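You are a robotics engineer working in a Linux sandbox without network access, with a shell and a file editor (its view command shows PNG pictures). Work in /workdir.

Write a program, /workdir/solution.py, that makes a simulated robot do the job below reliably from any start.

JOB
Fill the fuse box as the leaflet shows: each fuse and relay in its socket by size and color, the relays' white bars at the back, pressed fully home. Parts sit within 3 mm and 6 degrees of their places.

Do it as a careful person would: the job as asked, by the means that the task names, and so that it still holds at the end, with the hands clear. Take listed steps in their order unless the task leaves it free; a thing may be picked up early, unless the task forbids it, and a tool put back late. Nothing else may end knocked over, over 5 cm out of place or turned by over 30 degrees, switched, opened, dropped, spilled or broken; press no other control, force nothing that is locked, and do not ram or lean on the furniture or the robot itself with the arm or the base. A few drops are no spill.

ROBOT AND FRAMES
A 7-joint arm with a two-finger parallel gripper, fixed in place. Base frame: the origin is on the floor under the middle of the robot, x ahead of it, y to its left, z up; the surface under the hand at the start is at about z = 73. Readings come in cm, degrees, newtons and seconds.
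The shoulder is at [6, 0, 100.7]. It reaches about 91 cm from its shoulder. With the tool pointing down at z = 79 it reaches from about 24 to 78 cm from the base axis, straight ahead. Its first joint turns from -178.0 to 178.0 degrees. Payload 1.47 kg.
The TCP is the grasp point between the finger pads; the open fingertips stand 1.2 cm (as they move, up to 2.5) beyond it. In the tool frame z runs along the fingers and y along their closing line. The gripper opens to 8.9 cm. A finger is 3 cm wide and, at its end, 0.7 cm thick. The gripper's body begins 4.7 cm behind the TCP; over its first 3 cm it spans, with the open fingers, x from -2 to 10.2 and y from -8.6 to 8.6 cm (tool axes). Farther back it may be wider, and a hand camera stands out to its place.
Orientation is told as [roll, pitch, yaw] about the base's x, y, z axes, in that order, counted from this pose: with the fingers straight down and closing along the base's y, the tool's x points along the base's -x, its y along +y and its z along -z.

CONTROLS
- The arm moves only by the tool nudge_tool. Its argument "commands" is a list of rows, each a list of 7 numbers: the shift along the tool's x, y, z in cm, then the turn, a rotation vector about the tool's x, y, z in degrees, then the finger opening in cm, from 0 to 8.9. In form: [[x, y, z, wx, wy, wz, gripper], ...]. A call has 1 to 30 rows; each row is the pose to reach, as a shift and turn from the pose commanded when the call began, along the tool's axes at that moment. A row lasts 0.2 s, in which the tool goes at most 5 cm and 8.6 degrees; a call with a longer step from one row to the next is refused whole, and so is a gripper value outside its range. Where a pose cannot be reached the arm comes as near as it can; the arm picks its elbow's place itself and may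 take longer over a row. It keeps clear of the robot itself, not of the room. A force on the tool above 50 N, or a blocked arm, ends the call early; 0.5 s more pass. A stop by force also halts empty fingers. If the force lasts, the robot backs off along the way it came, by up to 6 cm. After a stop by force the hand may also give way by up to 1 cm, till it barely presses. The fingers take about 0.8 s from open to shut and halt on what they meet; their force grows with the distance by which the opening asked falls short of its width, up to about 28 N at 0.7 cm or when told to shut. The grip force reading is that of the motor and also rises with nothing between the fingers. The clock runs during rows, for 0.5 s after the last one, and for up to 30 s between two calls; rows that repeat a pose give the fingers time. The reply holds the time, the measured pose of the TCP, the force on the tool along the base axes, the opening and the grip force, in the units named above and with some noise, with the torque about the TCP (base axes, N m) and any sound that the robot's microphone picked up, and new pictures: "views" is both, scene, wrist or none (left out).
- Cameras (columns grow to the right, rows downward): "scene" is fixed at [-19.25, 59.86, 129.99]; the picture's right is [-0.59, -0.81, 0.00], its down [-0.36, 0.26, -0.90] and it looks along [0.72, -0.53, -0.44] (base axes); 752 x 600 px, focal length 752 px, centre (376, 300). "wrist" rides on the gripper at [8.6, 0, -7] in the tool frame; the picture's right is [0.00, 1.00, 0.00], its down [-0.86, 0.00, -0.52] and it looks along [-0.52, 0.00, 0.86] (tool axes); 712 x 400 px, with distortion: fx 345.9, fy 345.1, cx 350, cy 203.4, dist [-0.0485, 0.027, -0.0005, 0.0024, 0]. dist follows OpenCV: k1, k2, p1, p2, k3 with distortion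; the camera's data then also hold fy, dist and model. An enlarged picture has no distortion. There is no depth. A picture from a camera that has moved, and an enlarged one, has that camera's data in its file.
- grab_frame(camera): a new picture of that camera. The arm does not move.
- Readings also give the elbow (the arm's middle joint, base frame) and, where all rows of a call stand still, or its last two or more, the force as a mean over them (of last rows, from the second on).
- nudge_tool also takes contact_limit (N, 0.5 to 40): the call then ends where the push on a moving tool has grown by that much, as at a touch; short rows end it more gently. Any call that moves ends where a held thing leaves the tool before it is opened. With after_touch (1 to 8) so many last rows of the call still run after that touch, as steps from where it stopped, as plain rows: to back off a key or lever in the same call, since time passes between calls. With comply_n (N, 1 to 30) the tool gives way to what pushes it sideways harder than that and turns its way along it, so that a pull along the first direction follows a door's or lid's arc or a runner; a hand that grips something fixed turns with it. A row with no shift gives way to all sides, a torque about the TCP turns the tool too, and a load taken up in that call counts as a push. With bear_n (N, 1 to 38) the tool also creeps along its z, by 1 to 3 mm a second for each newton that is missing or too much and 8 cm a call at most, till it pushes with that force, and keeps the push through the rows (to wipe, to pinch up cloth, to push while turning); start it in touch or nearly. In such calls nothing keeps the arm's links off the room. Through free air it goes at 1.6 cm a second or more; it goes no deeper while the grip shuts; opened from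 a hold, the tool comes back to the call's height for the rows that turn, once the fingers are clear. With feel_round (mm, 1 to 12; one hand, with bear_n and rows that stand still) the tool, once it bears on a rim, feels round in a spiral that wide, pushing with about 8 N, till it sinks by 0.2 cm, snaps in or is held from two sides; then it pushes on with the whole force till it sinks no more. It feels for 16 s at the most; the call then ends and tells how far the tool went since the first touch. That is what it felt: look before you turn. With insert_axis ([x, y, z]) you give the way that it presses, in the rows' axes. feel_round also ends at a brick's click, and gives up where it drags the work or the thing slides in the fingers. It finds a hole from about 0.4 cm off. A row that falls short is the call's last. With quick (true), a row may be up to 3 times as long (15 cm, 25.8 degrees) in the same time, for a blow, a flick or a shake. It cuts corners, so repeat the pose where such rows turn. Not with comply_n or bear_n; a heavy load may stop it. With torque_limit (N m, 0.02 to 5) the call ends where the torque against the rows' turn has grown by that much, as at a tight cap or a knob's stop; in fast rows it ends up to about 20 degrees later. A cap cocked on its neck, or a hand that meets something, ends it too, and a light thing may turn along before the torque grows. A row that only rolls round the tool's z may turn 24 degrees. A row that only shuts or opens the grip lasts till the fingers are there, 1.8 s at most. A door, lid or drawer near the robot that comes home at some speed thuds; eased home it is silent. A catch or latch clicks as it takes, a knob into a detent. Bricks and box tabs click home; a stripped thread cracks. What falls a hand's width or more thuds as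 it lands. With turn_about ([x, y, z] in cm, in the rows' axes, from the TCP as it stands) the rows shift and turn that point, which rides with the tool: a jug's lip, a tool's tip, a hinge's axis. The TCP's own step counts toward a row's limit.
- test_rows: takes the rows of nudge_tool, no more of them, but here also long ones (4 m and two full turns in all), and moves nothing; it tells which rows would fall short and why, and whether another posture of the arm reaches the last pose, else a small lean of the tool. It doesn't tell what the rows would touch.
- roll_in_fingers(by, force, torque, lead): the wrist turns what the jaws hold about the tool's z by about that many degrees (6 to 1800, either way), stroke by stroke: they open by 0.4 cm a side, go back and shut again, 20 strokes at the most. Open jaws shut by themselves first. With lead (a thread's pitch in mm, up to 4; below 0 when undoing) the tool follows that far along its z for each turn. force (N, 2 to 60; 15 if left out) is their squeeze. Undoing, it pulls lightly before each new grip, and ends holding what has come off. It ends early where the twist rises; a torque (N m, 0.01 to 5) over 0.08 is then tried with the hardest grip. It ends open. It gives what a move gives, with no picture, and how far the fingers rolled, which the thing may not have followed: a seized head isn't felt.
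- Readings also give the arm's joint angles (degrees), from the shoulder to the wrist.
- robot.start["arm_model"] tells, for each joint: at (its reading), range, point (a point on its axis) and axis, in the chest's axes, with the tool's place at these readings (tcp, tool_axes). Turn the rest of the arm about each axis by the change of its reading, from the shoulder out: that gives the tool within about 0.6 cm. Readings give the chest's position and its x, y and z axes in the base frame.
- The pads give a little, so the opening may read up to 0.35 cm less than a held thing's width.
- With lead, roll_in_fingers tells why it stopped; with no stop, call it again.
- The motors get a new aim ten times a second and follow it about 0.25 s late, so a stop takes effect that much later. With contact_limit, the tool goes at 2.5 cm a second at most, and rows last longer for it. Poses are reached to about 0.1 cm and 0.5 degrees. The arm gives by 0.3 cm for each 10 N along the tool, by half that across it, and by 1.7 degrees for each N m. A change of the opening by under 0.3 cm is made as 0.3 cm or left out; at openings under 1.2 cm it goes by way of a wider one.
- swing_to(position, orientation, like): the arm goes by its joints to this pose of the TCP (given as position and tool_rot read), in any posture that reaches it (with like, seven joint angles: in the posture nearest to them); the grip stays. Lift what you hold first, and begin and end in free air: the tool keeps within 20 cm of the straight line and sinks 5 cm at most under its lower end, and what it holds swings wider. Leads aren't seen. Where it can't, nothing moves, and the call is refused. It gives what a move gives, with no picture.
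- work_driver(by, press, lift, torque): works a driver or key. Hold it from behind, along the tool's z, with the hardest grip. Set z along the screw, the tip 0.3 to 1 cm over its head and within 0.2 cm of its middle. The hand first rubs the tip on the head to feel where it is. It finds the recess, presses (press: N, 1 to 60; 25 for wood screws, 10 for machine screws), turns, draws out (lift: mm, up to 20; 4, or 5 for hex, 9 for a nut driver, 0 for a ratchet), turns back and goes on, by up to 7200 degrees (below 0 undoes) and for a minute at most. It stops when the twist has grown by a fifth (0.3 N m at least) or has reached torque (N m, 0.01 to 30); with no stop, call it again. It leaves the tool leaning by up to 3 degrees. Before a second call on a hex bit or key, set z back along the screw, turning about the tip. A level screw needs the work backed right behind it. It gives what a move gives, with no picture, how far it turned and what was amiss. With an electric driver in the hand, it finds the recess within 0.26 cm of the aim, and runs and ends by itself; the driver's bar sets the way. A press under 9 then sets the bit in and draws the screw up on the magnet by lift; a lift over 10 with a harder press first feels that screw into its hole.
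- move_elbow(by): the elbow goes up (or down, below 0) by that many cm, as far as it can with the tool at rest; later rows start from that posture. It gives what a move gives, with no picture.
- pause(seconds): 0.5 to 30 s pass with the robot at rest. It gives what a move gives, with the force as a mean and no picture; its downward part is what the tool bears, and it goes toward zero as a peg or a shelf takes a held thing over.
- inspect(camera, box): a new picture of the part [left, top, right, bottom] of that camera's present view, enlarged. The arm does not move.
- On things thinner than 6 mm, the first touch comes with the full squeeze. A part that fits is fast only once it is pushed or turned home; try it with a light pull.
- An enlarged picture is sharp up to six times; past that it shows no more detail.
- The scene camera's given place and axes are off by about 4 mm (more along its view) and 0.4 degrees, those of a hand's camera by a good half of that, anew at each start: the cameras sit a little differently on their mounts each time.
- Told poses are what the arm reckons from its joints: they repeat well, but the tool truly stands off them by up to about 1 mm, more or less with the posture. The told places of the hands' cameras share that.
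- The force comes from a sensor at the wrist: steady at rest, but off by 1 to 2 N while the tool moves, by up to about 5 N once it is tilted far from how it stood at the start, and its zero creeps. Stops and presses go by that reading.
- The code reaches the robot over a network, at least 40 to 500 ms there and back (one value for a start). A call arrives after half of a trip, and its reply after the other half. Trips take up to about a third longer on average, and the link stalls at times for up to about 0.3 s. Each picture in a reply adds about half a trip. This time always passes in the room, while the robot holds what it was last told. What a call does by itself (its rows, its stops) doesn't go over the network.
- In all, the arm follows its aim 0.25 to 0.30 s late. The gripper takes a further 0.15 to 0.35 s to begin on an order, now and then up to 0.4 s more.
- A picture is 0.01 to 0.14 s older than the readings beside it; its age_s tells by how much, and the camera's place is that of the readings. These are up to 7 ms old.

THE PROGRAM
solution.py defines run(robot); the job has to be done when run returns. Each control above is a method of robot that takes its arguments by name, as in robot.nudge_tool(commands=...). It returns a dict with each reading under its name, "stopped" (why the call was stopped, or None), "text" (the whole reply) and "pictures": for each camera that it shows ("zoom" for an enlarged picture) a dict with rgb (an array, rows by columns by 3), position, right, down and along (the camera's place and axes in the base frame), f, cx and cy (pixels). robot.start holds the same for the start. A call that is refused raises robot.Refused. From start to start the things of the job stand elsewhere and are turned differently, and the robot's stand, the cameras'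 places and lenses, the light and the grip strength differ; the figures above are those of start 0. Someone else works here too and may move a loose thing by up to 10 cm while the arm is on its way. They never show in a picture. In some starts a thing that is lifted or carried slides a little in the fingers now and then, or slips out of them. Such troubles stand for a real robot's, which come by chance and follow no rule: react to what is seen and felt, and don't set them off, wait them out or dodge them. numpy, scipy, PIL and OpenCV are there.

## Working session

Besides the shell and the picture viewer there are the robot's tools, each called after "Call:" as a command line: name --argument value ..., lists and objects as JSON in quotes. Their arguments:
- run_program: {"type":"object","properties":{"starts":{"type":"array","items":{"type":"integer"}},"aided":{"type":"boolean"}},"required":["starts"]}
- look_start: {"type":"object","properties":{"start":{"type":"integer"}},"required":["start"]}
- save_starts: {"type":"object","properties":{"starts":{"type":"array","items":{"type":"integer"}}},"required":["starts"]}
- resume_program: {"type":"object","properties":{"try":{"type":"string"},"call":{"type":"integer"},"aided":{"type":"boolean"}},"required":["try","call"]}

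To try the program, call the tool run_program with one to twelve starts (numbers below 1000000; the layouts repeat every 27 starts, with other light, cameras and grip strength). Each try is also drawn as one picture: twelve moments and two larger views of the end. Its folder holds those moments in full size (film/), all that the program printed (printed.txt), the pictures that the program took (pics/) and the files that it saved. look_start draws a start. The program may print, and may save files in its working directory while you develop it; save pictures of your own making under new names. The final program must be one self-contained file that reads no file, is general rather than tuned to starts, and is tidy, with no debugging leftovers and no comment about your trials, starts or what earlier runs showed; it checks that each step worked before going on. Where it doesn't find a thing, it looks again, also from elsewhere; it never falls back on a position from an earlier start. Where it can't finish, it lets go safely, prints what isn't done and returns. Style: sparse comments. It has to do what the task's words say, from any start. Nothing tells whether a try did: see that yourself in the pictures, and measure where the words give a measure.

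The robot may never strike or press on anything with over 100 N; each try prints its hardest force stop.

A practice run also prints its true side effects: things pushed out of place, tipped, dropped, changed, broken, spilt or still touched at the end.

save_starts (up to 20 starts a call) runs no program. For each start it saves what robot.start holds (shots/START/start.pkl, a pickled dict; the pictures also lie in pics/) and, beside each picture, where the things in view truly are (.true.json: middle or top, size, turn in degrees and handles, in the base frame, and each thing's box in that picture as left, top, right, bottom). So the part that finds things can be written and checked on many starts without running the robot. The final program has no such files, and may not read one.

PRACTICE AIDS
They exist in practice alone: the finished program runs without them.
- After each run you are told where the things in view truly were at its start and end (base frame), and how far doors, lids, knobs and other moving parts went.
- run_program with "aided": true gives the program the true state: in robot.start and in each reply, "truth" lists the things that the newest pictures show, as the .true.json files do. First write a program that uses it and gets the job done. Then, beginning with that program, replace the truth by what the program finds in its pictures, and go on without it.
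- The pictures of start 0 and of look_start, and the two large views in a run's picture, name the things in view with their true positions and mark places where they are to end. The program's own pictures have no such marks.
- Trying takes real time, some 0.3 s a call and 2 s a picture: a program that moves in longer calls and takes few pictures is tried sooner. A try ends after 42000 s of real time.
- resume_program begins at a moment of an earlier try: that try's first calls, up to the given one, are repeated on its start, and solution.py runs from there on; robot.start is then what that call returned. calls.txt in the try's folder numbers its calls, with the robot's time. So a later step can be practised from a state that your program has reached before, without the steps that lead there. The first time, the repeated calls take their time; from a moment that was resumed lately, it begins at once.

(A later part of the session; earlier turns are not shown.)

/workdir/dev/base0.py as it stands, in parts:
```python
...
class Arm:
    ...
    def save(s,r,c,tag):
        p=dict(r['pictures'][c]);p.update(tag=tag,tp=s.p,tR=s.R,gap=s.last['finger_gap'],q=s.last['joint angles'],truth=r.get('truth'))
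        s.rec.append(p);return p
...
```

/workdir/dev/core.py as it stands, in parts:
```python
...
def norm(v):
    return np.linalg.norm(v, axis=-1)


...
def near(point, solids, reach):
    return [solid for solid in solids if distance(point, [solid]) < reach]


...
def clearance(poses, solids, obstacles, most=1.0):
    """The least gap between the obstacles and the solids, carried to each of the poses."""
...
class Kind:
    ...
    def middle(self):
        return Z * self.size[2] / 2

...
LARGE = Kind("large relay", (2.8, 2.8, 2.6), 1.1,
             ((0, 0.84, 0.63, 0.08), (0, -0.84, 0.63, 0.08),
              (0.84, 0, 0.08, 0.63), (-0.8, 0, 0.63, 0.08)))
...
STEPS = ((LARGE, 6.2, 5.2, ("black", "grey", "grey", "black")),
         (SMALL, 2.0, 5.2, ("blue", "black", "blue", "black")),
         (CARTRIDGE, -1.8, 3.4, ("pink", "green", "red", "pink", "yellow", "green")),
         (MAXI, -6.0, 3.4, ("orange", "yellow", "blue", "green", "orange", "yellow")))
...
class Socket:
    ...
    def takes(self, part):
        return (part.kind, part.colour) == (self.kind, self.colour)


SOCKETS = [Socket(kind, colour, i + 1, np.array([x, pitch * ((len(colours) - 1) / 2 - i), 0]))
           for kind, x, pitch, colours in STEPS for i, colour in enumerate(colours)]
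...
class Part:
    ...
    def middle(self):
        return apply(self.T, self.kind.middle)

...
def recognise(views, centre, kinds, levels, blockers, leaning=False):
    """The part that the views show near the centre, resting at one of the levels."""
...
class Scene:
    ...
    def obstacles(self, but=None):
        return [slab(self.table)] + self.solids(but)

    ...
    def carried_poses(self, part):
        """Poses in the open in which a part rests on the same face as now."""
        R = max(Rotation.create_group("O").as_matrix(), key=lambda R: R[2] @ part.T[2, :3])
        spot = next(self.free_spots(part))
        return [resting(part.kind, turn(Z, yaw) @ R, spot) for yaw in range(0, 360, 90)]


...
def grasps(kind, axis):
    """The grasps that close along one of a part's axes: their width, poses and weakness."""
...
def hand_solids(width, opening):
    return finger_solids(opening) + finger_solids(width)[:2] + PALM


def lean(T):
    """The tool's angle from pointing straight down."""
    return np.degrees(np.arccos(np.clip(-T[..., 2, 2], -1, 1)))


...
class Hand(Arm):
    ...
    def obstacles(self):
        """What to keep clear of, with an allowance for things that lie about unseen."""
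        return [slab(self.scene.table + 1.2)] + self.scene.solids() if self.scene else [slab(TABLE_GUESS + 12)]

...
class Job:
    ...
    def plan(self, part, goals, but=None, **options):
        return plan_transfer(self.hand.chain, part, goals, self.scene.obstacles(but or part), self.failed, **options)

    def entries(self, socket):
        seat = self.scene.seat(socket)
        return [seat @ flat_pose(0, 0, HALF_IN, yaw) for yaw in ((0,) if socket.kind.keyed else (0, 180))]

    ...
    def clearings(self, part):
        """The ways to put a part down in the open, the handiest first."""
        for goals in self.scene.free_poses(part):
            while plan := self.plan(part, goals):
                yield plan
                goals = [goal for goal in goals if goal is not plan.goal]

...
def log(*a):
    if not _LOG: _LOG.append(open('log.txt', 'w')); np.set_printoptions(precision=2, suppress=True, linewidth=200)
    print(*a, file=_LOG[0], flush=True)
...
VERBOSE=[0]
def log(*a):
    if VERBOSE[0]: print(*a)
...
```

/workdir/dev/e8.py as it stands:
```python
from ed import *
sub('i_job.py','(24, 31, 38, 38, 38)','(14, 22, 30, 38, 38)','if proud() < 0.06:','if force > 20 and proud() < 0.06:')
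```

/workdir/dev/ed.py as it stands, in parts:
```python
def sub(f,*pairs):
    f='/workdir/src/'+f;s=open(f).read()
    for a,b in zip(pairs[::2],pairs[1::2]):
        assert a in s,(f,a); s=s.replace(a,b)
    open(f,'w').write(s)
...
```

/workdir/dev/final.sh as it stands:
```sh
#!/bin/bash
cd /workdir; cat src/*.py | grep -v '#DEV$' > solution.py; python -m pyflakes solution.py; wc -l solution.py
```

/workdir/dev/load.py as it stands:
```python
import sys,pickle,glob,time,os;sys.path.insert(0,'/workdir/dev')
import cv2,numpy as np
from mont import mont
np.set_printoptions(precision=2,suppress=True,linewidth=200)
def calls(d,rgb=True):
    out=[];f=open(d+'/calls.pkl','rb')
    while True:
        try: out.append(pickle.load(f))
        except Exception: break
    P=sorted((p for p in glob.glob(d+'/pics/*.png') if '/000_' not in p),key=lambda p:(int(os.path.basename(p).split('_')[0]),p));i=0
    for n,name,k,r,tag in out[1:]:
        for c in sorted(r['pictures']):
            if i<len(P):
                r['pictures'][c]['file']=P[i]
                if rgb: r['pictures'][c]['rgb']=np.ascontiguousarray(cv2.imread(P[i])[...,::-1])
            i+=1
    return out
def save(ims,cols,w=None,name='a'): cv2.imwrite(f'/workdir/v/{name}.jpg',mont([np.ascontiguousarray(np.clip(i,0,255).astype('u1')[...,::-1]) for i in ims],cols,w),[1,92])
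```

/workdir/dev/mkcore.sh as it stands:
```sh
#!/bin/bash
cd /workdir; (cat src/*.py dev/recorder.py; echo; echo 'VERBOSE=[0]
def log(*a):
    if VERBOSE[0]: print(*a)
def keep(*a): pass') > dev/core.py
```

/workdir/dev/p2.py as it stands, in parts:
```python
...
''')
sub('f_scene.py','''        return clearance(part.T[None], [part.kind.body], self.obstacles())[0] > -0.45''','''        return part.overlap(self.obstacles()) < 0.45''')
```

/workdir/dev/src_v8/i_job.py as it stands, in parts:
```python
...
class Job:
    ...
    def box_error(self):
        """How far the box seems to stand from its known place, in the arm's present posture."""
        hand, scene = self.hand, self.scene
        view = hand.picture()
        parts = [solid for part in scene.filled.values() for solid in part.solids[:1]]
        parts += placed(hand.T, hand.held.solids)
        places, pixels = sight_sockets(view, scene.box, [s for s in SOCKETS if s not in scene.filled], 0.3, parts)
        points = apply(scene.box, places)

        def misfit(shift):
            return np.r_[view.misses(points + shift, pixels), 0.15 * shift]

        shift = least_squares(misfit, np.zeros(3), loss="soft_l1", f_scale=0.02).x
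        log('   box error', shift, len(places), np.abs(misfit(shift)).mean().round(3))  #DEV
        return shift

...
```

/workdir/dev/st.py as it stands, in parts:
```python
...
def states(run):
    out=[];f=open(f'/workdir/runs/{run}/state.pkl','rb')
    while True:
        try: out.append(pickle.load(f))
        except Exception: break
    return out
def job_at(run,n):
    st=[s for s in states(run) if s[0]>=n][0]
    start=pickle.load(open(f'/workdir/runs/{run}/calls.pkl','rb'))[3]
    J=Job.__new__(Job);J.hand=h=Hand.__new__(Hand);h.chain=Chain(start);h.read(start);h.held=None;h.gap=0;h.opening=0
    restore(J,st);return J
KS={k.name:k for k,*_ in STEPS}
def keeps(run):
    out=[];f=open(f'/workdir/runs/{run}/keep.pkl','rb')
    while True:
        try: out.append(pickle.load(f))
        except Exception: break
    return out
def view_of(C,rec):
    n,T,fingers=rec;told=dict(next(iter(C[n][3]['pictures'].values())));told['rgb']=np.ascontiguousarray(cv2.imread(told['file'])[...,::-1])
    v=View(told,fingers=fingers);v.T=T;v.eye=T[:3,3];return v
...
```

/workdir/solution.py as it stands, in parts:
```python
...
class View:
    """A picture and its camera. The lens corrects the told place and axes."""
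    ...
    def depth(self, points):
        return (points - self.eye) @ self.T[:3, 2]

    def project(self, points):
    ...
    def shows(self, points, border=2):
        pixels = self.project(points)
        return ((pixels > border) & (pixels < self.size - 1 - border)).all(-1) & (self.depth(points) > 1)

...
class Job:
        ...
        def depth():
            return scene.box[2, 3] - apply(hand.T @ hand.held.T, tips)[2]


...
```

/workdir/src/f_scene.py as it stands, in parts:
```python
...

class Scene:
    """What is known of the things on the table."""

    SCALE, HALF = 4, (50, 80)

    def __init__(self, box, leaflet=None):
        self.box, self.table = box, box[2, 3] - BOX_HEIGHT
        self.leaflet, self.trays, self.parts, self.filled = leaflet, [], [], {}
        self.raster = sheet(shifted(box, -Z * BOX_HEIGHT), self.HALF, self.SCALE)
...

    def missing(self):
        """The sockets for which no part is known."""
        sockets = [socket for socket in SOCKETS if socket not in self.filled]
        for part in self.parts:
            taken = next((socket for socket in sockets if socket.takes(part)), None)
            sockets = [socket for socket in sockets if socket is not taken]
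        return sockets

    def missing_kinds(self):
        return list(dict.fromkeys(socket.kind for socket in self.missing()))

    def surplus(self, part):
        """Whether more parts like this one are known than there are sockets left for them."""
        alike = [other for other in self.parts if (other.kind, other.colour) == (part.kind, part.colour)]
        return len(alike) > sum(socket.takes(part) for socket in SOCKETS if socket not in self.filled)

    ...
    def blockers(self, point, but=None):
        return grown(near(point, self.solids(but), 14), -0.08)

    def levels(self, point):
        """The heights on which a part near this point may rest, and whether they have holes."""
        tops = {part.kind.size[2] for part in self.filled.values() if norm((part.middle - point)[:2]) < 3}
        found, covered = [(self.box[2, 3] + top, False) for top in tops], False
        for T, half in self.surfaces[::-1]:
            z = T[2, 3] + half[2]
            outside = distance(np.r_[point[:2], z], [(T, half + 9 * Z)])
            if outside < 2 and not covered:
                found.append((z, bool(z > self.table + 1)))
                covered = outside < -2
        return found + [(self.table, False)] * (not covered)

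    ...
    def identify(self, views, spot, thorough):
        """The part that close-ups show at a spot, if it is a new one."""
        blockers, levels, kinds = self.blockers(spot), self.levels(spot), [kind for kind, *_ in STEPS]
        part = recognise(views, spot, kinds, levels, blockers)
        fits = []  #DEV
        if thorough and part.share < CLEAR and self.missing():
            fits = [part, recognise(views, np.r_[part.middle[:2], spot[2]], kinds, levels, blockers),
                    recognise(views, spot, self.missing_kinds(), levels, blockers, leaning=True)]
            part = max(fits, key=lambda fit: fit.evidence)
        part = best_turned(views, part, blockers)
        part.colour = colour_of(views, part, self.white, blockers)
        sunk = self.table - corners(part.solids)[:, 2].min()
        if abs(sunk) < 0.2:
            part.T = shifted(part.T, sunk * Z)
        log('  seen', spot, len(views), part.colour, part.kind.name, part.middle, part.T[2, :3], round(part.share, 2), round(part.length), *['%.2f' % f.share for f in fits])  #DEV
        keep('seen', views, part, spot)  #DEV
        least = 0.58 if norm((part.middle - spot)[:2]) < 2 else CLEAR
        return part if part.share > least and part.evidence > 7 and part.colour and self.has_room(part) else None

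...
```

```bash
cd /workdir; cmp solution.py dev/final_v8.py && echo "solution is v8"; cd dev; cat > v5.py <<'E'
from st import *
ims=[]
for run,col in (('046_start271','yellow'),('046_start275','blue')):
    C=calls('/workdir/runs/'+run,False)
    k=[k for k in keeps(run) if k[0]=='seen' and k[2]=='maxi fuse' and k[6]==col][-1]
    ims+=[view_of(C,r).rgb for r in k[1]]
run='046_start272';C=calls('/workdir/runs/'+run,False);J=job_at(run,2063);tgt=np.array([65.6,0.4,80.3]);n0=len(ims)
for c in C[1662:2063]:
    if c[1]=='grab_frame' and len(ims)<n0+3:
        t=dict(c[3]['pictures']['wrist']);t['rgb']=np.ascontiguousarray(cv2.imread(t['file'])[...,::-1]);v=View(t,J.hand.lens)
        if v.shows(tgt,30) and v.depth(tgt)<30:
            p=v.project(tgt).astype(int);ims.append(cv2.resize(cv2.copyMakeBorder(v.rgb,60,60,107,107,0)[p[1]:p[1]+120,p[0]:p[0]+214],ims[0].shape[1::-1]))
save(ims,3,480)
E
python v5.py; sed -n 457,482p ../runs/046_start272/log.txt | cut -c1-150
```

```text
solution is v8
CHAOS drop 1662 [64.31  2.45 84.59]
TROUBLE 1666 the part slipped out of the fingers 
leaflet 1.2023699749568717 [83.87  6.54 72.99] -2.086625908580569
 survey 1735 10 10 21 [array([58.63, 28.45]), array([ 50.52, -31.95])]
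  seen [66.02  1.48 77.99] 3 grey large relay [64.83  0.2  81.22] [-1.    0.08 -0.03] 0.52 50 0.48 0.52 0.61
  seen [ 63.8  -32.77  73.79] 3 pink cartridge fuse [ 63.97 -32.73  73.65] [ 0.01 -1.   -0.  ] 0.89 33
  seen [83.   25.74 73.79] 3 None cartridge fuse [84.81 25.57 75.32] [0.09 0.32 0.94] 0.39 28 0.35 0.36 0.39
  seen [49.75 22.97 73.79] 3 orange maxi fuse [50.   26.26 75.61] [-0.   -0.02  1.  ] 0.33 35 0.30 0.33 0.28
  seen [82.51 10.49 73.79] 3 None maxi fuse [83.11  8.65 75.31] [-0.02 -0.06  1.  ] 0.46 37 0.46 0.45 0.48
  seen [ 59.3  -41.53  73.79] 3 None cartridge fuse [ 58.12 -42.93  75.72] [-0.01  0.38  0.92] 0.34 28 0.33 0.33 0.34
  seen [82.02 -1.51 73.79] 3 None maxi fuse [83.17 -2.6  74.92] [-0.    0.02  1.  ] 0.6 38 0.44 0.60 0.54
  seen [82.75 18.74 73.79] 3 None cartridge fuse [84.67 17.69 75.08] [-0.06  0.34  0.94] 0.44 25 0.41 0.40 0.44
  seen [82.75 21.74 73.79] 3 None maxi fuse [84.54 19.82 75.09] [-0.05 -0.16  0.99] 0.47 36 0.35 0.42 0.39
  seen [50.24 35.47 73.79] 3 None cartridge fuse [50.12 37.23 75.62] [ 0.   -0.35  0.94] 0.34 28 0.32 0.34 0.33
  seen [82.27  3.49 73.79] 3 None maxi fuse [83.97  5.92 75.12] [0.07 0.02 1.  ] 0.56 30 0.51 0.54 0.51
  box spot [52.81  1.56 78.12] 0.46 35
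  box spot [52.75  5.06 78.04] 0.49 26
  box spot [63.11  2.09 80.39] 0.44 32
  box spot [57.77  8.41 78.06] 0.44 30
  box spot [57.52  4.83 78.24] 0.46 24
  box spot [57.6  -8.61 77.89] 0.45 26
  box spot [57.47 -5.07 78.23] 0.45 24
  box spot [63.19 -7.36 79.42] 0.47 19
  box spot [63.17 -9.   78.28] 0.51 14
  box spot [57.8   1.5  78.07] 0.42 32
  box spot [53.89  8.5  78.27] 0.49 14
```

View /workdir/v/a.jpg

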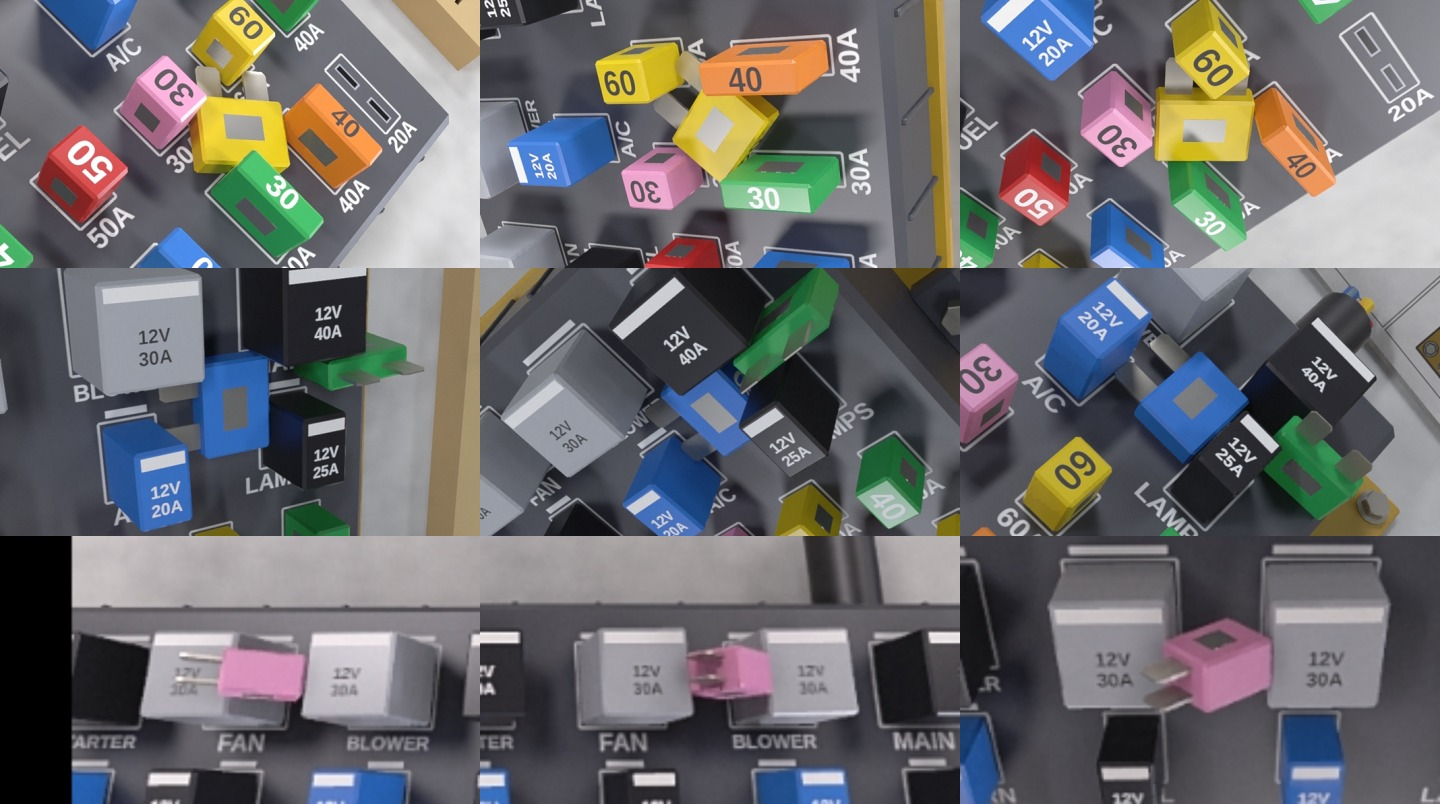

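```bash
cd /workdir/dev; cat > p3.py <<'E'
from ed import *
sub('f_scene.py',
'''    def levels(self, point):
        """The heights on which a part near this point may rest, and whether they have holes."""
        tops = {part.kind.size[2] for part in self.filled.values() if norm((part.middle - point)[:2]) < 3}
''','''    def levels(self, point, leaning=False):
        """The heights on which a part near this point may rest, and whether they have holes."""
        tops = {part.kind.size[2] for part in self.filled.values() if norm((part.middle - point)[:2]) < 3}
        if tops and leaning:  # it may hang between seated parts
            tops = np.array([0.3, 0.6, 0.9]) * max(tops)
''',
'''recognise(views, spot, self.missing_kinds(), levels, blockers, leaning=True)]''',
'''recognise(views, spot, self.missing_kinds(), self.levels(spot, True), blockers, leaning=True)]''')
E
python p3.py; ./mkcore.sh; cat > v6.py <<'E'
from st import *
VERBOSE[0]=1
run,tgt={'a':('046_start272',(65.6,0.4)),'b':('046_start275',(68.4,-15.3))}[sys.argv[1]]
C=calls('/workdir/runs/'+run,False)
K=[k for k in keeps(run) if k[0]=='seen' and norm(k[7][:2]-tgt)<2.5 and k[1][0][0]>(1662 if sys.argv[1]=='a' else 4000)]
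print(len(K))
for k in K[:5]:
    J=job_at(run,k[1][0][0]);print('was',k[1][0][0],k[6],k[2],round(k[4],2));t=time.time()
    J.scene.parts=[p for p in J.scene.parts if norm(p.middle[:2]-tgt)>2.5]
    p=J.scene.identify([view_of(C,r) for r in k[1]],k[7],True);print('   ->',p is not None,round(time.time()-t),flush=True)
E
(timeout 400 python v6.py a > /tmp/a.txt 2>&1 &) ; timeout 400 python v6.py b > /tmp/b.txt 2>&1; sleep 20; cat /tmp/a.txt /tmp/b.txt
```

```text
14
was 1739 grey large relay 0.52
  seen [66.02  1.48 77.99] 3 pink cartridge fuse [65.62  0.03 79.96] [-0.77  0.   -0.64] 0.94 31 0.48 0.52 0.94
   -> True 27
was 2221 black small relay 0.51
  seen [65.77  0.98 77.99] 3 pink cartridge fuse [65.61  0.02 79.95] [-0.77  0.01 -0.64] 0.93 32 0.49 0.55 0.93
   -> True 29
was 2235 black large relay 0.59
  seen [65.77  0.98 77.99] 3 pink cartridge fuse [65.63  0.03 79.96] [-0.77  0.01 -0.64] 0.94 32 0.50 0.58 0.94
   -> True 25
3
was 4529 blue maxi fuse 0.51
  seen [ 68.48 -12.82  77.99] 3 green maxi fuse [ 68.16 -13.52  80.81] [-0.63  0.22 -0.74] 0.94 39 0.52 0.52 0.94
   -> True 33
was 5677 None maxi fuse 0.55
  seen [ 68.98 -13.07  77.99] 3 green maxi fuse [ 68.17 -13.5   80.8 ] [-0.63  0.22 -0.74] 0.94 39 0.48 0.45 0.94
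   -> True 29
was 6487 green maxi fuse 0.92
  seen [ 68.73 -14.82  77.99] 3 green maxi fuse [ 68.74 -14.69  78.32] [ 0. -0. -1.] 0.92 34
   -> True 6
```

```bash
cd /workdir/dev; cat > v7.py <<'E'
from st import *
def show(n,part,pl): print('  ',n,pl and (round(float(pl.cost),1),int(pl.axis),pl.skew,round(float(pl.opening),1),float(lean(part.T@pl.grasp).round()),float(lean(pl.goal@pl.grasp).round())),flush=True)
def test(J,part):
    sc=J.scene;J.failed=[];sc.parts=[p for p in sc.parts if norm(p.middle-part.middle)>2]+[part]
    so=next(s for s in SOCKETS if s.takes(part) and s not in sc.filled)
    print(so,part.middle,part.T[2,:3])
    show('direct',part,J.plan(part,J.entries(so)))
    show('clear',part,next(J.clearings(part),None))
    show('skew',part,J.plan(part,sc.carried_poses(part),skews=range(-45,46,15)))
    for axis in range(3):
        w,G,_=grasps(part.kind,axis);T=part.T@G;T=T[lean(T)<72]
        if len(T): print('   axis',axis,'best gap',clearance(T,hand_solids(w,w+0.6),near(part.middle,sc.obstacles(part),30),0.6).max().round(2))
if sys.argv[1]=='a':
  for run,n in (('046_start272',1739),('046_start275',4529)):
    C=calls('/workdir/runs/'+run,False);k=next(k for k in keeps(run) if k[0]=='seen' and k[1][0][0]==n);J=job_at(run,n)
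    test(J,J.scene.identify([view_of(C,r) for r in k[1]],k[7],True))
else:
  import re
  for run in sorted(glob.glob('/workdir/runs/046_*')):
    run=os.path.basename(run);K=[k for k in keeps(run) if k[0]=='seen'];last=-999
    for l in open(f'/workdir/runs/{run}/log.txt'):
        if l.startswith('CHAOS'): last=-999
        if l.startswith(' drag') and last<0:
            last=n=int(l.split()[1]);m=np.array(re.findall(r'\[(.*?)\]',l)[0].split(),float)
            k=[k for k in K if k[1][0][0]<=n and norm(Part(KS[k[2]],k[3]).middle-m)<0.05][-1]
            if np.abs(k[3][2,:3]).max()<0.97: print(run,n);test(job_at(run,n-5),Part(KS[k[2]],k[3],1,1,k[6]))
            else: print(run,n,k[2],'flat',m)
E
(timeout 500 python v7.py a > /tmp/a.txt 2>&1 &) ; timeout 500 python v7.py b > /tmp/b.txt 2>&1; sleep 45; cat /tmp/a.txt /tmp/b.txt
```

```text
cartridge fuse 1 (pink) [65.62  0.03 79.96] [-0.77  0.   -0.64]
   direct None
   clear (3.1, 1, 0, 2.5, 40.0, 0.0)
   skew (3.1, 1, 0, 2.5, 40.0, 0.0)
046_start270 1992 cartridge fuse flat [67.52 -5.08 78.07]
046_start270 2915 cartridge fuse flat [59.96  5.8  77.9 ]
046_start271 2170 cartridge fuse flat [68.27  5.74 78.09]
046_start271 2942 cartridge fuse flat [64.69 -0.98 78.28]
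046_start271 4081
maxi fuse 6 (yellow) [60.79 -3.32 78.77] [-0.43  0.72 -0.54]
   direct None
   clear None
   skew None
   axis 0 best gap -0.3
   axis 1 best gap -0.3
   axis 2 best gap -0.3
046_start274 2959 cartridge fuse flat [63.57  0.85 78.27]
046_start275 1765 cartridge fuse flat [70.09 -5.26 78.26]
046_start275 2297 cartridge fuse flat [ 69.78 -10.26  78.07]
046_start275 3147 maxi fuse flat [ 65.68 -10.75  77.67]
046_start275 5906 maxi fuse flat [59.61 -7.15 77.7 ]
046_start277 1853 cartridge fuse flat [67.78 -5.66 78.29]
046_start277 2192 cartridge fuse flat [68.95 -0.2  77.9 ]
046_start277 2381 cartridge fuse flat [69.81  0.17 78.1 ]
```

```bash
cd /workdir/dev; cat /tmp/a.txt; cat > v8.py <<'E'
from st import *
import collections
for run in sorted(glob.glob('/workdir/runs/046_*')+glob.glob('/workdir/runs/03[45]_*')):
    run=os.path.basename(run)
    try: K=[k for k in keeps(run) if k[0]=='seen' and k[6]]
    except FileNotFoundError: continue
    mid=[k for k in K if 0.55<k[4]<0.78 and Part(KS[k[2]],k[3],k[4],k[5]).evidence>6]
    print(run,len(K),'clear',sum(k[4]>=0.78 for k in K),'middling',len(mid))
    for k in mid[:8]: print('    ',k[1][0][0],len(k[1]),k[6],k[2],Part(KS[k[2]],k[3]).middle,round(k[4],2),round(k[5]),'off',norm((Part(KS[k[2]],k[3]).middle-k[7])[:2]).round(1))
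E
python v8.py
```

```text
cartridge fuse 1 (pink) [65.62  0.03 79.96] [-0.77  0.   -0.64]
   direct None
   clear (3.1, 1, 0, 2.5, 40.0, 0.0)
   skew (3.1, 1, 0, 2.5, 40.0, 0.0)
034_start170 69 clear 52 middling 1
     124 3 green cartridge fuse [64.06 34.29 75.87] 0.78 24 off 0.2
034_start194 28 clear 28 middling 0
034_start195 35 clear 35 middling 0
034_start200 38 clear 35 middling 1
     237 3 grey large relay [84.8  18.81 75.48] 0.57 32 off 2.5
034_start203 32 clear 32 middling 0
034_start207 36 clear 35 middling 0
034_start209 29 clear 29 middling 0
034_start213 34 clear 34 middling 0
035_start117 27 clear 27 middling 0
035_start189 31 clear 31 middling 0
035_start191 38 clear 34 middling 1
     181 3 grey large relay [85.59 18.9  74.16] 0.6 28 off 2.6
035_start193 31 clear 31 middling 0
035_start195 29 clear 29 middling 0
035_start199 35 clear 35 middling 0
035_start201 33 clear 31 middling 2
     198 3 grey large relay [ 53.47 -43.4   74.32] 0.75 55 off 1.4
     358 3 grey large relay [ 33.5  -31.63  74.32] 0.76 57 off 0.0
035_start204 26 clear 26 middling 0
046_start270 85 clear 83 middling 1
     485 3 grey large relay [ 39.47 -21.63  74.44] 0.69 55 off 0.1
046_start271 127 clear 126 middling 0
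046_start272 171 clear 74 middling 5
     2235 3 black large relay [65.63 -0.   78.58] 0.59 34 off 1.0
     3114 3 black large relay [65.75  0.05 78.64] 0.62 30 off 1.5
     5848 3 black large relay [53.84  3.44 78.44] 0.61 36 off 3.0
     6329 3 black large relay [65.62 -0.04 78.55] 0.58 34 off 1.4
     6878 3 black small relay [63.54 -7.67 78.55] 0.59 25 off 0.1
046_start274 86 clear 80 middling 1
     611 3 grey large relay [35.   29.52 74.43] 0.69 52 off 0.1
046_start275 199 clear 124 middling 3
     4820 3 blue maxi fuse [ 67.63 -10.74  77.64] 0.76 41 off 1.5
     4896 3 black large relay [ 70.56 -10.29  78.47] 0.66 31 off 0.7
     5181 3 blue maxi fuse [ 67.65 -10.75  77.66] 0.75 41 off 1.6
046_start277 76 clear 67 middling 2
     460 3 grey large relay [80.96 -1.73 74.43] 0.71 53 off 0.9
     495 3 grey large relay [44.5  -6.6  74.43] 0.68 55 off 0.0
```

```bash
cd /workdir/dev; cat /tmp/a.txt | tail -9; pgrep -af v7.py; cat > p4.py <<'E'
from ed import *
sub('f_scene.py',
'''        blockers, levels, kinds = self.blockers(spot), self.levels(spot), [kind for kind, *_ in STEPS]
''','''        blockers, levels, kinds = self.blockers(spot), self.levels(spot), kinds_of(self.empty())
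''',
'''    def missing(self):
        """The sockets for which no part is known."""
        sockets = [socket for socket in SOCKETS if socket not in self.filled]
''','''    def empty(self):
        return [socket for socket in SOCKETS if socket not in self.filled]

    def missing(self):
        """The sockets for which no part is known."""
        sockets = self.empty()
''',
'''    def missing_kinds(self):
        return list(dict.fromkeys(socket.kind for socket in self.missing()))

''','',
'self.missing_kinds()','kinds_of(self.missing())',
'''sum(socket.takes(part) for socket in SOCKETS if socket not in self.filled)''','''sum(socket.takes(part) for socket in self.empty())''',
'''class Scene:''','''def kinds_of(sockets):
    return list(dict.fromkeys(socket.kind for socket in sockets))


class Scene:''')
sub('i_job.py','[s for s in SOCKETS if s not in scene.filled]','scene.empty()')
E
python p4.py; ./mkcore.sh; timeout 500 python v7.py a 2>&1 | tail -16
```

```text
   direct None
   clear (3.1, 1, 0, 2.5, 40.0, 0.0)
   skew (3.1, 1, 0, 2.5, 40.0, 0.0)
   axis 0 best gap -0.3
   axis 1 best gap 0.6
   axis 2 best gap -0.3
maxi fuse 4 (green) [ 68.16 -13.52  80.81] [-0.63  0.22 -0.74]
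   direct None
   clear (3.1, 1, 0, 2.1, 51.0, 0.0)
11288 timeout 500 python v7.py a
cartridge fuse 1 (pink) [65.62  0.03 79.96] [-0.77  0.   -0.64]
   direct None
   clear (3.1, 1, 0, 2.5, 40.0, 0.0)
   skew (3.1, 1, 0, 2.5, 40.0, 0.0)
   axis 0 best gap -0.3
   axis 1 best gap 0.6
   axis 2 best gap -0.3
maxi fuse 4 (green) [ 68.16 -13.52  80.81] [-0.63  0.22 -0.74]
   direct None
   clear (3.1, 1, 0, 2.1, 51.0, 0.0)
   skew (4.1, 1, 0, 2.1, 16.0, 30.0)
   axis 0 best gap 0.03
   axis 1 best gap 0.6
   axis 2 best gap -0.51
```

```bash
cd /workdir/dev; cat > v9.py <<'E'
from st import *
for run in sys.argv[1:]:
    C=calls('/workdir/runs/'+run,False);J=job_at(run,0);sc=J.scene;P=list(sc.parts);n0=states(run)[0][0];n=bad=0
    for k in keeps(run):
        if k[0]=='seen' and k[1][0][0]<=n0 and k[4]>0.7 and k[6]:
            old=Part(KS[k[2]],k[3]);sc.parts=[p for p in P if norm(p.middle-old.middle)>1]
            p=sc.identify([view_of(C,r) for r in k[1]],k[7],False);n+=1
            if not p or (p.kind,p.colour)!=(old.kind,k[6]) or norm(p.T[:3,3]-old.T[:3,3])>0.15: bad+=1;print('  DIFF',k[1][0][0],k[6],k[2],old.middle,round(k[4],2),p and (p.colour,p.kind.name,p.middle,round(p.share,2)),flush=True)
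    print(run,n,'differ',bad,flush=True)
E
timeout 520 python v9.py 034_start200 034_start207 035_start191 > /tmp/a.txt 2>&1 & timeout 520 python v9.py 034_start213 035_start201 034_start170 > /tmp/b.txt 2>&1; wait; cat /tmp/a.txt /tmp/b.txt; ./final.sh; python lint.py; diff final_v8.py ../solution.py
```

```text
034_start200 20 differ 0
034_start207 20 differ 0
035_start191 20 differ 0
034_start213 23 differ 0
035_start201 22 differ 0
  DIFF 129 red cartridge fuse [58.33 34.42 75.88] 0.91 ('pink', 'cartridge fuse', array([58.33, 34.42, 75.88]), np.float64(0.91))
  DIFF 321 black large relay [75.   22.62 74.54] 0.96 None
  DIFF 397 green cartridge fuse [62.33 15.29 73.79] 0.91 None
  DIFF 408 grey large relay [ 61.83 -42.97  74.54] 0.85 None
  DIFF 420 blue small relay [ 64.12 -34.27  76.3 ] 0.81 None
  DIFF 474 green cartridge fuse [62.32 15.32 73.8 ] 0.86 None
  DIFF 499 orange maxi fuse [ 52.91 -25.56  75.99] 0.96 None
  DIFF 556 pink cartridge fuse [ 77.82 -29.86  73.82] 0.88 None
  DIFF 594 blue small relay [ 64.12 -22.6   76.26] 0.91 None
  DIFF 606 yellow cartridge fuse [ 51.1  -34.76  74.01] 0.74 None
  DIFF 618 pink cartridge fuse [ 77.81 -29.86  73.79] 0.89 None
  DIFF 632 black small relay [69.55 27.59 73.93] 0.88 None
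  DIFF 748 blue maxi fuse [48.41 23.91 73.59] 0.9 None
  DIFF 806 blue maxi fuse [48.35 24.04 73.59] 0.9 None
  DIFF 866 yellow cartridge fuse [ 51.06 -27.95  74.02] 0.72 None
  DIFF 890 green cartridge fuse [62.32 15.3  73.79] 0.94 None
  DIFF 915 blue small relay [ 64.01 -34.27  76.16] 0.96 None
  DIFF 944 pink cartridge fuse [ 77.87 -29.82  73.81] 0.87 None
  DIFF 971 black large relay [75.01 22.62 74.53] 0.96 None
  DIFF 1003 blue small relay [ 64.06 -34.18  76.1 ] 0.94 None
  DIFF 1033 blue small relay [ 64.05 -22.64  76.17] 0.97 None
034_start170 46 differ 21
1884 solution.py
unused ['_', '__str__', 'run']
undefined []
long []
715a716,722
>     def overlap(self, solids):
>         return -clearance(self.T[None], [self.kind.body], solids)[0]
> 
>     def turned(self, R):
>         """Its pose after a turn about its middle, told in its own axes."""
>         return self.T @ pose(R, self.kind.middle - R @ self.kind.middle)
> 
772c779,780
<     return [item[1:] for item in sorted(found, key=lambda item: -item[0])[:count]]
---
>     found = (Part(*item[1:]) for item in sorted(found, key=lambda item: -item[0]))
>     return itertools.islice((part for part in found if part.overlap(blockers) < 0.7), count)
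794,795c802
<             T = part.T @ pose(R, part.kind.middle - R @ part.kind.middle)
<             fits.append(fit_part(views, part.kind, T, blockers, (0.25, *FINE)))
---
>             fits.append(fit_part(views, part.kind, part.turned(R), blockers, (0.25, *FINE)))
814a822,824
>     def merit(fit):
>         return fit.evidence - 100 * (fit.overlap(blockers) > 0.4)
> 
821c831,847
<     return max((fit_part(views, kind, T, blockers) for kind, T in likely), key=lambda fit: fit.evidence)
---
>     fits = [fit_part(views, part.kind, part.T, blockers) for part in likely]
>     for angle in (10, 7, 4) * leaning:
>         fits = sorted(fits, key=merit)[-4:]
>         fits += [fit_part(views, fit.kind, fit.turned(turn(axis, angle)), blockers)
>                  for fit in fits for axis in (X, Y, Z, -X, -Y, -Z)]
>     return max(fits, key=merit, default=Part(*guesses[0]))
> 
> 
> def hue(rgb):
>     return cv2.cvtColor(np.float32(rgb).reshape(-1, 1, 3), cv2.COLOR_RGB2HSV)[..., 0].reshape(np.shape(rgb)[:-1])
> 
> 
> def colour_misses(rgb):
>     """How far a shade is from each of the colours."""
>     hues, saturations = np.transpose(list(COLOURS.values()))
>     saturation = np.ptp(rgb, axis=-1, keepdims=True) / (rgb.max(-1, keepdims=True) + 1e-6)
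>     return np.abs((hue(rgb)[..., None] - hues + 180) % 360 - 180) + 40 * np.abs(saturation - saturations)
841,843c867
<         hues, saturations = np.transpose(list(COLOURS.values()))
<         misses = np.abs((hue(shade) - hues + 180) % 360 - 180) + 40 * np.abs(np.ptp(shade) / shade.max() - saturations)
<         colour = list(COLOURS)[misses.argmin()]
---
>         colour = list(COLOURS)[colour_misses(shade).argmin()]
891,894d914
< def hue(rgb):
<     return cv2.cvtColor(np.float32(rgb).reshape(-1, 1, 3), cv2.COLOR_RGB2HSV)[..., 0].reshape(np.shape(rgb)[:-1])
< 
< 
906a927,930
> def kinds_of(sockets):
>     return list(dict.fromkeys(socket.kind for socket in sockets))
> 
> 
920a945,947
>     def empty(self):
>         return [socket for socket in SOCKETS if socket not in self.filled]
> 
923c950
<         sockets = [socket for socket in SOCKETS if socket not in self.filled]
---
>         sockets = self.empty()
929,931d955
<     def missing_kinds(self):
<         return list(dict.fromkeys(socket.kind for socket in self.missing()))
< 
935c959
<         return len(alike) > sum(socket.takes(part) for socket in SOCKETS if socket not in self.filled)
---
>         return len(alike) > sum(socket.takes(part) for socket in self.empty())
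959c983
<     def levels(self, point):
---
>     def levels(self, point, leaning=False):
961a986,987
>         if tops and leaning:  # it may hang between seated parts
>             tops = np.array([0.3, 0.6, 0.9]) * max(tops)
1010a1037,1047
>     def strays(self, view, image):
>         """The pixels among the seated parts that show the colour of a missing one."""
>         def covered(parts):
>             return view.cover([part.solids[0] for part in parts], 0.4)
> 
>         misses, found = colour_misses(image), np.zeros(image.shape[:2], bool)
>         for i, colour in enumerate(COLOURS):
>             if any(socket.colour == colour for socket in self.missing()):
>                 found |= (misses.argmin(-1) == i) & ~covered(p for p in self.filled.values() if p.colour == colour)
>         return found & (np.ptp(image, axis=-1) > 0.19) & covered(self.filled.values())
> 
1017c1054
<         open_ = ~view.cover(known + view.fingers, 0.4)
---
>         open_ = ~view.cover(known + view.fingers, 0.4) | self.strays(view, image)
1047c1084
<             fits.append(recognise(views, spot, self.missing_kinds(), self.levels(spot), self.blockers(spot)))
---
>             fits.append(recognise(views, spot, kinds_of(self.missing()), self.levels(spot), self.blockers(spot)))
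1054c1091
<         return clearance(part.T[None], [part.kind.body], self.obstacles())[0] > -0.45
---
>         return part.overlap(self.obstacles()) < 0.45
1058c1095
<         blockers, levels, kinds = self.blockers(spot), self.levels(spot), [kind for kind, *_ in STEPS]
---
>         blockers, levels, kinds = self.blockers(spot), self.levels(spot), kinds_of(self.empty())
1062c1099
<                     recognise(views, spot, self.missing_kinds(), levels, blockers, leaning=True)]
---
>                     recognise(views, spot, kinds_of(self.missing()), self.levels(spot, True), blockers, leaning=True)]
1546c1583
<         places, pixels = sight_sockets(view, scene.box, [s for s in SOCKETS if s not in scene.filled], 0.3, parts)
---
>         places, pixels = sight_sockets(view, scene.box, scene.empty(), 0.3, parts)
python3.13: No module named pyflakes
```

```bash
cd /workdir/dev; grep -n "survey\|^box\|leaflet\|SUPP" ../runs/034_start170/log.txt | head -12 | cut -c1-170; grep -n "black large" ../runs/034_start170/log.txt | head -5 | cut -c1-150; mkdir -p /tmp/old; (cat src_v8/*.py recorder.py; printf '\nVERBOSE=[0]\ndef log(*a): pass\ndef keep(*a): pass\n') > /tmp/old/core_old.py; (echo "import sys;sys.path.insert(0,'/tmp/old');import core_old;sys.modules['core']=core_old"; cat v9.py) > v9old.py; timeout 500 python v9old.py 034_start170 | cut -c1-110
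```

```text
9:leaflet 1.365434589661386 [77.31 -5.86 73.  ] 7.867979391303007
10:box [59.48  0.05 77.36] 0.03035421297183571 [-0.12 -0.04 -0.14  0.06 -0.4   0.44]
11: survey 104 0 0 23 [array([58.59, 28.55]), array([ 58.37, -28.24])]
80:leaflet 1.4078422854514496 [77.37 -5.54 73.13] 7.615529628565133
81: survey 708 20 20 25 [array([58.59, 28.54]), array([ 58.37, -28.22])]
377:leaflet 1.40982978175554 [77.37 -5.54 73.13] 7.615529628565133
378: survey 1597 8 8 11 [array([58.59, 28.49]), array([ 58.37, -28.22])]
429:leaflet 1.4123587897046694 [77.43 -5.1  73.13] 7.655919178186948
430: survey 1773 7 7 18 [array([58.59, 28.55]), array([ 58.37, -28.23])]
653:leaflet 1.4052749121188457 [77.37 -5.54 73.13] 7.615529628565133
654: survey 2279 0 0 3 [array([58.58, 28.54]), array([ 58.43, -28.23])]
655:END leaflet [76.7  -5.02] 7.2 first [76.8  -5.23] 7.2 trays [array([58.58, 28.54]), array([ 58.43, -28.23])] first [array([58.59, 28.54]), array([ 58.37, -28.22])]
22:  seen [75.47 22.3  73.93] 3 black large relay [75.03 22.62 74.54] [-1.  0. -0.] 0.95 54
31:  seen [ 47.5  -43.96  73.93] 3 black large relay [ 47.35 -43.76  74.54] [-1.  0.  0.] 0.95 54
36:  seen [75.47 19.8  73.93] 3 black large relay [75.   22.62 74.54] [-1.  0. -0.] 0.96 42 0.57 0.96 0.60
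123:  seen [75.72 19.8  73.93] 3 black large relay [75.01 22.62 74.53] [-1.  0. -0.] 0.96 44 0.59 0.96 0.62
129: pick 1043 black large relay [75.03 22.62 74.54] cost 4.8 width 2.8 open 4.0 skew 0 lean 55 -> 35
  DIFF 129 red cartridge fuse [58.33 34.42 75.88] 0.91 ('pink', 'cartridge fuse', array([58.33, 34.42, 75.88])
  DIFF 321 black large relay [75.   22.62 74.54] 0.96 None
  DIFF 397 green cartridge fuse [62.33 15.29 73.79] 0.91 None
  DIFF 408 grey large relay [ 61.83 -42.97  74.54] 0.85 None
  DIFF 420 blue small relay [ 64.12 -34.27  76.3 ] 0.81 None
  DIFF 474 green cartridge fuse [62.32 15.32 73.8 ] 0.86 None
  DIFF 499 orange maxi fuse [ 52.91 -25.56  75.99] 0.96 None
  DIFF 556 pink cartridge fuse [ 77.82 -29.86  73.82] 0.88 None
  DIFF 594 blue small relay [ 64.12 -22.6   76.26] 0.91 None
  DIFF 606 yellow cartridge fuse [ 51.1  -34.76  74.01] 0.74 None
  DIFF 618 pink cartridge fuse [ 77.81 -29.86  73.79] 0.89 None
  DIFF 632 black small relay [69.55 27.59 73.93] 0.88 None
  DIFF 748 blue maxi fuse [48.41 23.91 73.59] 0.9 None
  DIFF 806 blue maxi fuse [48.35 24.04 73.59] 0.9 None
  DIFF 866 yellow cartridge fuse [ 51.06 -27.95  74.02] 0.72 None
  DIFF 890 green cartridge fuse [62.32 15.3  73.79] 0.94 None
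  DIFF 915 blue small relay [ 64.01 -34.27  76.16] 0.96 None
  DIFF 944 pink cartridge fuse [ 77.87 -29.82  73.81] 0.87 None
  DIFF 971 black large relay [75.01 22.62 74.53] 0.96 None
  DIFF 1003 blue small relay [ 64.06 -34.18  76.1 ] 0.94 None
  DIFF 1033 blue small relay [ 64.05 -22.64  76.17] 0.97 None
034_start170 46 differ 21
```

```bash
cd /workdir/dev; cat > v10.py <<'E'
from st import *
VERBOSE[0]=1
run='034_start170';C=calls('/workdir/runs/'+run,False);J=job_at(run,0);sc=J.scene;P=list(sc.parts);n0=states(run)[0][0]
K=[k for k in keeps(run) if k[0]=='seen' and 300<k[1][0][0]<=n0]
for k in K[int(sys.argv[1])::2]:
    far=max((p for p in P if p.kind==LARGE and p.colour=='grey'),key=lambda p:norm(p.middle-k[7]))
    sc.parts=[p for p in P if p is not far]
    p=sc.identify([view_of(C,r) for r in k[1]],k[7],True)
    print('ACCEPTED' if p else 'no',k[1][0][0],flush=True)
E
timeout 560 python v10.py 0 > /tmp/a.txt 2>&1 & timeout 560 python v10.py 1 > /tmp/b.txt 2>&1; wait; cat /tmp/a.txt /tmp/b.txt | paste - - | sed 's/  */ /g' | cut -c1-150
```

```text
 seen [49.71 32.29 73.93] 3 None maxi fuse [49.93 28.71 75.73] [-0. -0.01 1. ] 0.41 34 0.36 0.41 0.34	no 310
 seen [54.01 1.64 78.34] 3 None maxi fuse [55.22 1.73 79.58] [ 0.05 -0.03 1. ] 0.53 37 0.52 0.51 0.48	no 348
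 seen [61.54 -7.83 78.01] 3 None cartridge fuse [62.52 -7.77 78.5 ] [-0. 0.78 0.62] 0.57 29 0.47 0.46 0.57	no 372
 seen [58.72 16.29 73.93] 3 None cartridge fuse [60.35 16.88 74.17] [-0.96 0.29 -0.04] 0.49 33 0.41 0.43 0.49	no 397
 seen [ 67. -32.45 73.93] 3 yellow cartridge fuse [ 67.13 -33.34 76.16] [-0.03 -0.03 1. ] 0.38 27 0.34 0.40 0.38	no 420
 seen [ 51.75 -39.71 73.93] 3 None cartridge fuse [ 52.55 -38.23 75.53] [-0.03 0.31 0.95] 0.48 25 0.43 0.39 0.43	no 458
 seen [ 77.24 -28.45 73.93] 3 None cartridge fuse [ 77.32 -30.14 75.25] [-0.16 0.28 0.95] 0.36 22 0.33 0.27 0.36	no 488
 seen [ 49.74 -19.96 73.93] 3 None maxi fuse [ 50.13 -19.65 75.94] [ 0.01 -0.05 1. ] 0.36 36 0.36 0.35 0.32	no 510
 seen [ 64.75 -40.2 73.93] 3 yellow maxi fuse [ 61.96 -39.71 75.43] [ 0.01 -0.12 0.99] 0.44 30 0.40 0.43 0.33	no 534
 seen [ 75.25 -30.45 73.93] 3 None cartridge fuse [ 76.05 -31.05 74.85] [-0.02 0.55 0.83] 0.35 24 0.31 0.31 0.35	no 556
 seen [ 66.99 -26.45 73.93] 3 None cartridge fuse [ 65.83 -22.52 75.84] [-0.06 -0.04 1. ] 0.46 14 0.36 0.45 0.37	no 579
 seen [ 49.75 -32.96 73.93] 3 None maxi fuse [ 49.95 -32.74 75.78] [ 0. -0.03 1. ] 0.37 36 0.36 0.36 0.28	no 606
 seen [69.22 25.3 73.93] 3 None cartridge fuse [69.06 27.15 75.07] [-1. 0.07 0.02] 0.43 30 0.43 0.38 0.40	no 632
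 seen [73.22 13.55 73.93] 3 None maxi fuse [75.15 11.35 75.2 ] [ 0.01 -0.2 0.98] 0.54 26 0.36 0.54 0.42	no 728
 seen [50.21 31.79 73.93] 3 None cartridge fuse [50.27 31.47 76.46] [-0.01 0.32 0.95] 0.39 27 0.34 0.34 0.39	no 758
 seen [54.47 16.29 73.93] 3 None large relay [54.71 17.01 77.46] [ 0.96 0. -0.28] 0.47 54 0.38 0.47 0.47	no 780
 seen [50.22 26.54 73.93] 3 None cartridge fuse [49.5 26.22 74.22] [ 0.94 -0.33 0.07] 0.45 32 0.43 0.41 0.45	no 806
 seen [61.39 7.87 77.9 ] 3 None small relay [61.34 7.82 78.41] [-1. -0.02 0.03] 0.53 44 0.52 0.53 0.50	no 845
 seen [ 49.75 -29.71 73.93] 3 yellow maxi fuse [ 50.03 -29.58 75.45] [ 0.02 -0.05 1. ] 0.37 33 0.37 0.36 0.33	no 866
 seen [64.72 16.55 73.93] 3 None small relay [62.31 15.32 75.56] [-0.02 0.02 1. ] 0.55 25 0.47 0.54 0.46	no 890
 seen [ 67.25 -32.2 73.93] 3 yellow cartridge fuse [ 67.04 -33.4 75.96] [-0.01 -0.04 1. ] 0.36 27 0.34 0.34 0.36	no 915
 seen [ 75.5 -31.2 73.93] 3 None cartridge fuse [ 77.3 -29.96 75.56] [-0.31 -0.02 0.95] 0.33 23 0.31 0.30 0.33	no 944
 seen [75.47 19.8 73.93] 3 None maxi fuse [74.45 21.77 74.36] [-1. -0.06 0.05] 0.54 21 0.53 0.42 0.35	no 321
 seen [65.68 2.58 77.96] 3 grey large relay [66.74 4.69 79.57] [ 0.93 0.26 -0.24] 0.49 58 0.46 0.47 0.48	no 358
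 seen [49.72 19.04 73.93] 3 None maxi fuse [48.32 22.47 75.11] [-0.14 -0.06 0.99] 0.44 30 0.38 0.43 0.41	no 387
 seen [ 60.5 -40.45 73.93] 3 yellow cartridge fuse [ 61.39 -39.95 74.8 ] [0.73 0.28 0.62] 0.38 28 0.34 0.34 0.38	no 408
 seen [49.71 28.29 73.93] 3 None maxi fuse [49.96 25.86 75.81] [-0.02 -0.04 1. ] 0.42 36 0.38 0.41 0.41	no 438
 seen [64.72 16.3 73.93] 3 green cartridge fuse [63.49 15.87 75.2 ] [0.03 0.36 0.93] 0.47 25 0.38 0.45 0.47	no 474
 seen [ 49.49 -25.46 73.93] 3 orange maxi fuse [ 52.68 -24.82 76.9 ] [-0.1 0.11 0.99] 0.48 20 0.41 0.47 0.37	no 499
 seen [ 55.25 -39.71 73.93] 3 None maxi fuse [ 51.63 -38.79 77.3 ] [-0.13 0. 0.99] 0.43 27 0.32 0.42 0.37	no 520
 seen [ 77.5 -31.7 73.93] 3 None cartridge fuse [ 76.44 -29.81 75.21] [-0.16 -0.38 0.91] 0.39 26 0.24 0.30 0.38	no 544
 seen [ 49.75 -35.71 73.93] 3 None cartridge fuse [ 51.58 -37.3 75.47] [-0.05 1. 0.04] 0.39 33 0.37 0.37 0.38	no 567
 seen [ 66.99 -20.95 73.93] 3 yellow cartridge fuse [ 66.28 -22.57 76.15] [-0.08 0.38 0.92] 0.48 22 0.35 0.37 0.48	no 594
 seen [ 80.25 -29.44 73.93] 3 None cartridge fuse [ 78.3 -30.06 75.23] [-0.04 0.25 0.97] 0.36 23 0.27 0.29 0.36	no 618
 seen [ 62. -40.2 73.93] 3 yellow maxi fuse [ 61.81 -39.79 75.43] [-0.01 0.12 0.99] 0.4 35 0.39 0.37 0.37	no 716
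 seen [49.97 20.04 73.93] 3 blue maxi fuse [48.26 22.54 75.17] [0.1 0.1 0.99] 0.47 31 0.38 0.46 0.44	no 748
 seen [49.96 35.04 73.93] 3 yellow cartridge fuse [50.4 33.32 76.8 ] [0.01 0.32 0.95] 0.37 25 0.33 0.34 0.37	no 770
 seen [58.72 16.54 73.93] 3 None maxi fuse [59.99 16.76 75.43] [-0. 0.07 1. ] 0.51 34 0.51 0.51 0.51	no 792
 seen [65.15 -7.12 77.97] 3 grey large relay [65.67 -7.11 78.7 ] [-1. 0. -0.07] 0.46 55 0.48 0.48 0.48	no 830
 seen [54.05 1.64 78.36] 3 None maxi fuse [55.28 1.69 79.59] [ 0.02 -0. 1. ] 0.54 38 0.54 0.52 0.51	no 856
 seen [ 77.24 -28.45 73.93] 3 None small relay [ 77.89 -29.64 75.59] [ 0.03 -0.07 1. ] 0.41 31 0.39 0.39 0.40	no 877
 seen [ 49.74 -21.21 73.93] 3 yellow maxi fuse [ 50.88 -20.35 75.98] [0.01 0.04 1. ] 0.4 32 0.40 0.40 0.31	no 905
 seen [ 50. -37.96 73.93] 3 None cartridge fuse [ 51.5 -37.19 75.84] [-0. -0.32 0.95] 0.53 25 0.48 0.41 0.53	no 932
 seen [ 56.5 -39.96 73.93] 3 yellow maxi fuse [ 53.24 -37.95 76.33] [0.02 0.07 1. ] 0.4 16 0.24 0.40 0.35	no 956
```

```bash
cd /workdir; cp solution.py dev/final_v9.py; cp -r src dev/src_v9; grep -c "DEV\|CHAOS\|pickle\|open(" solution.py
```

```text
0
```

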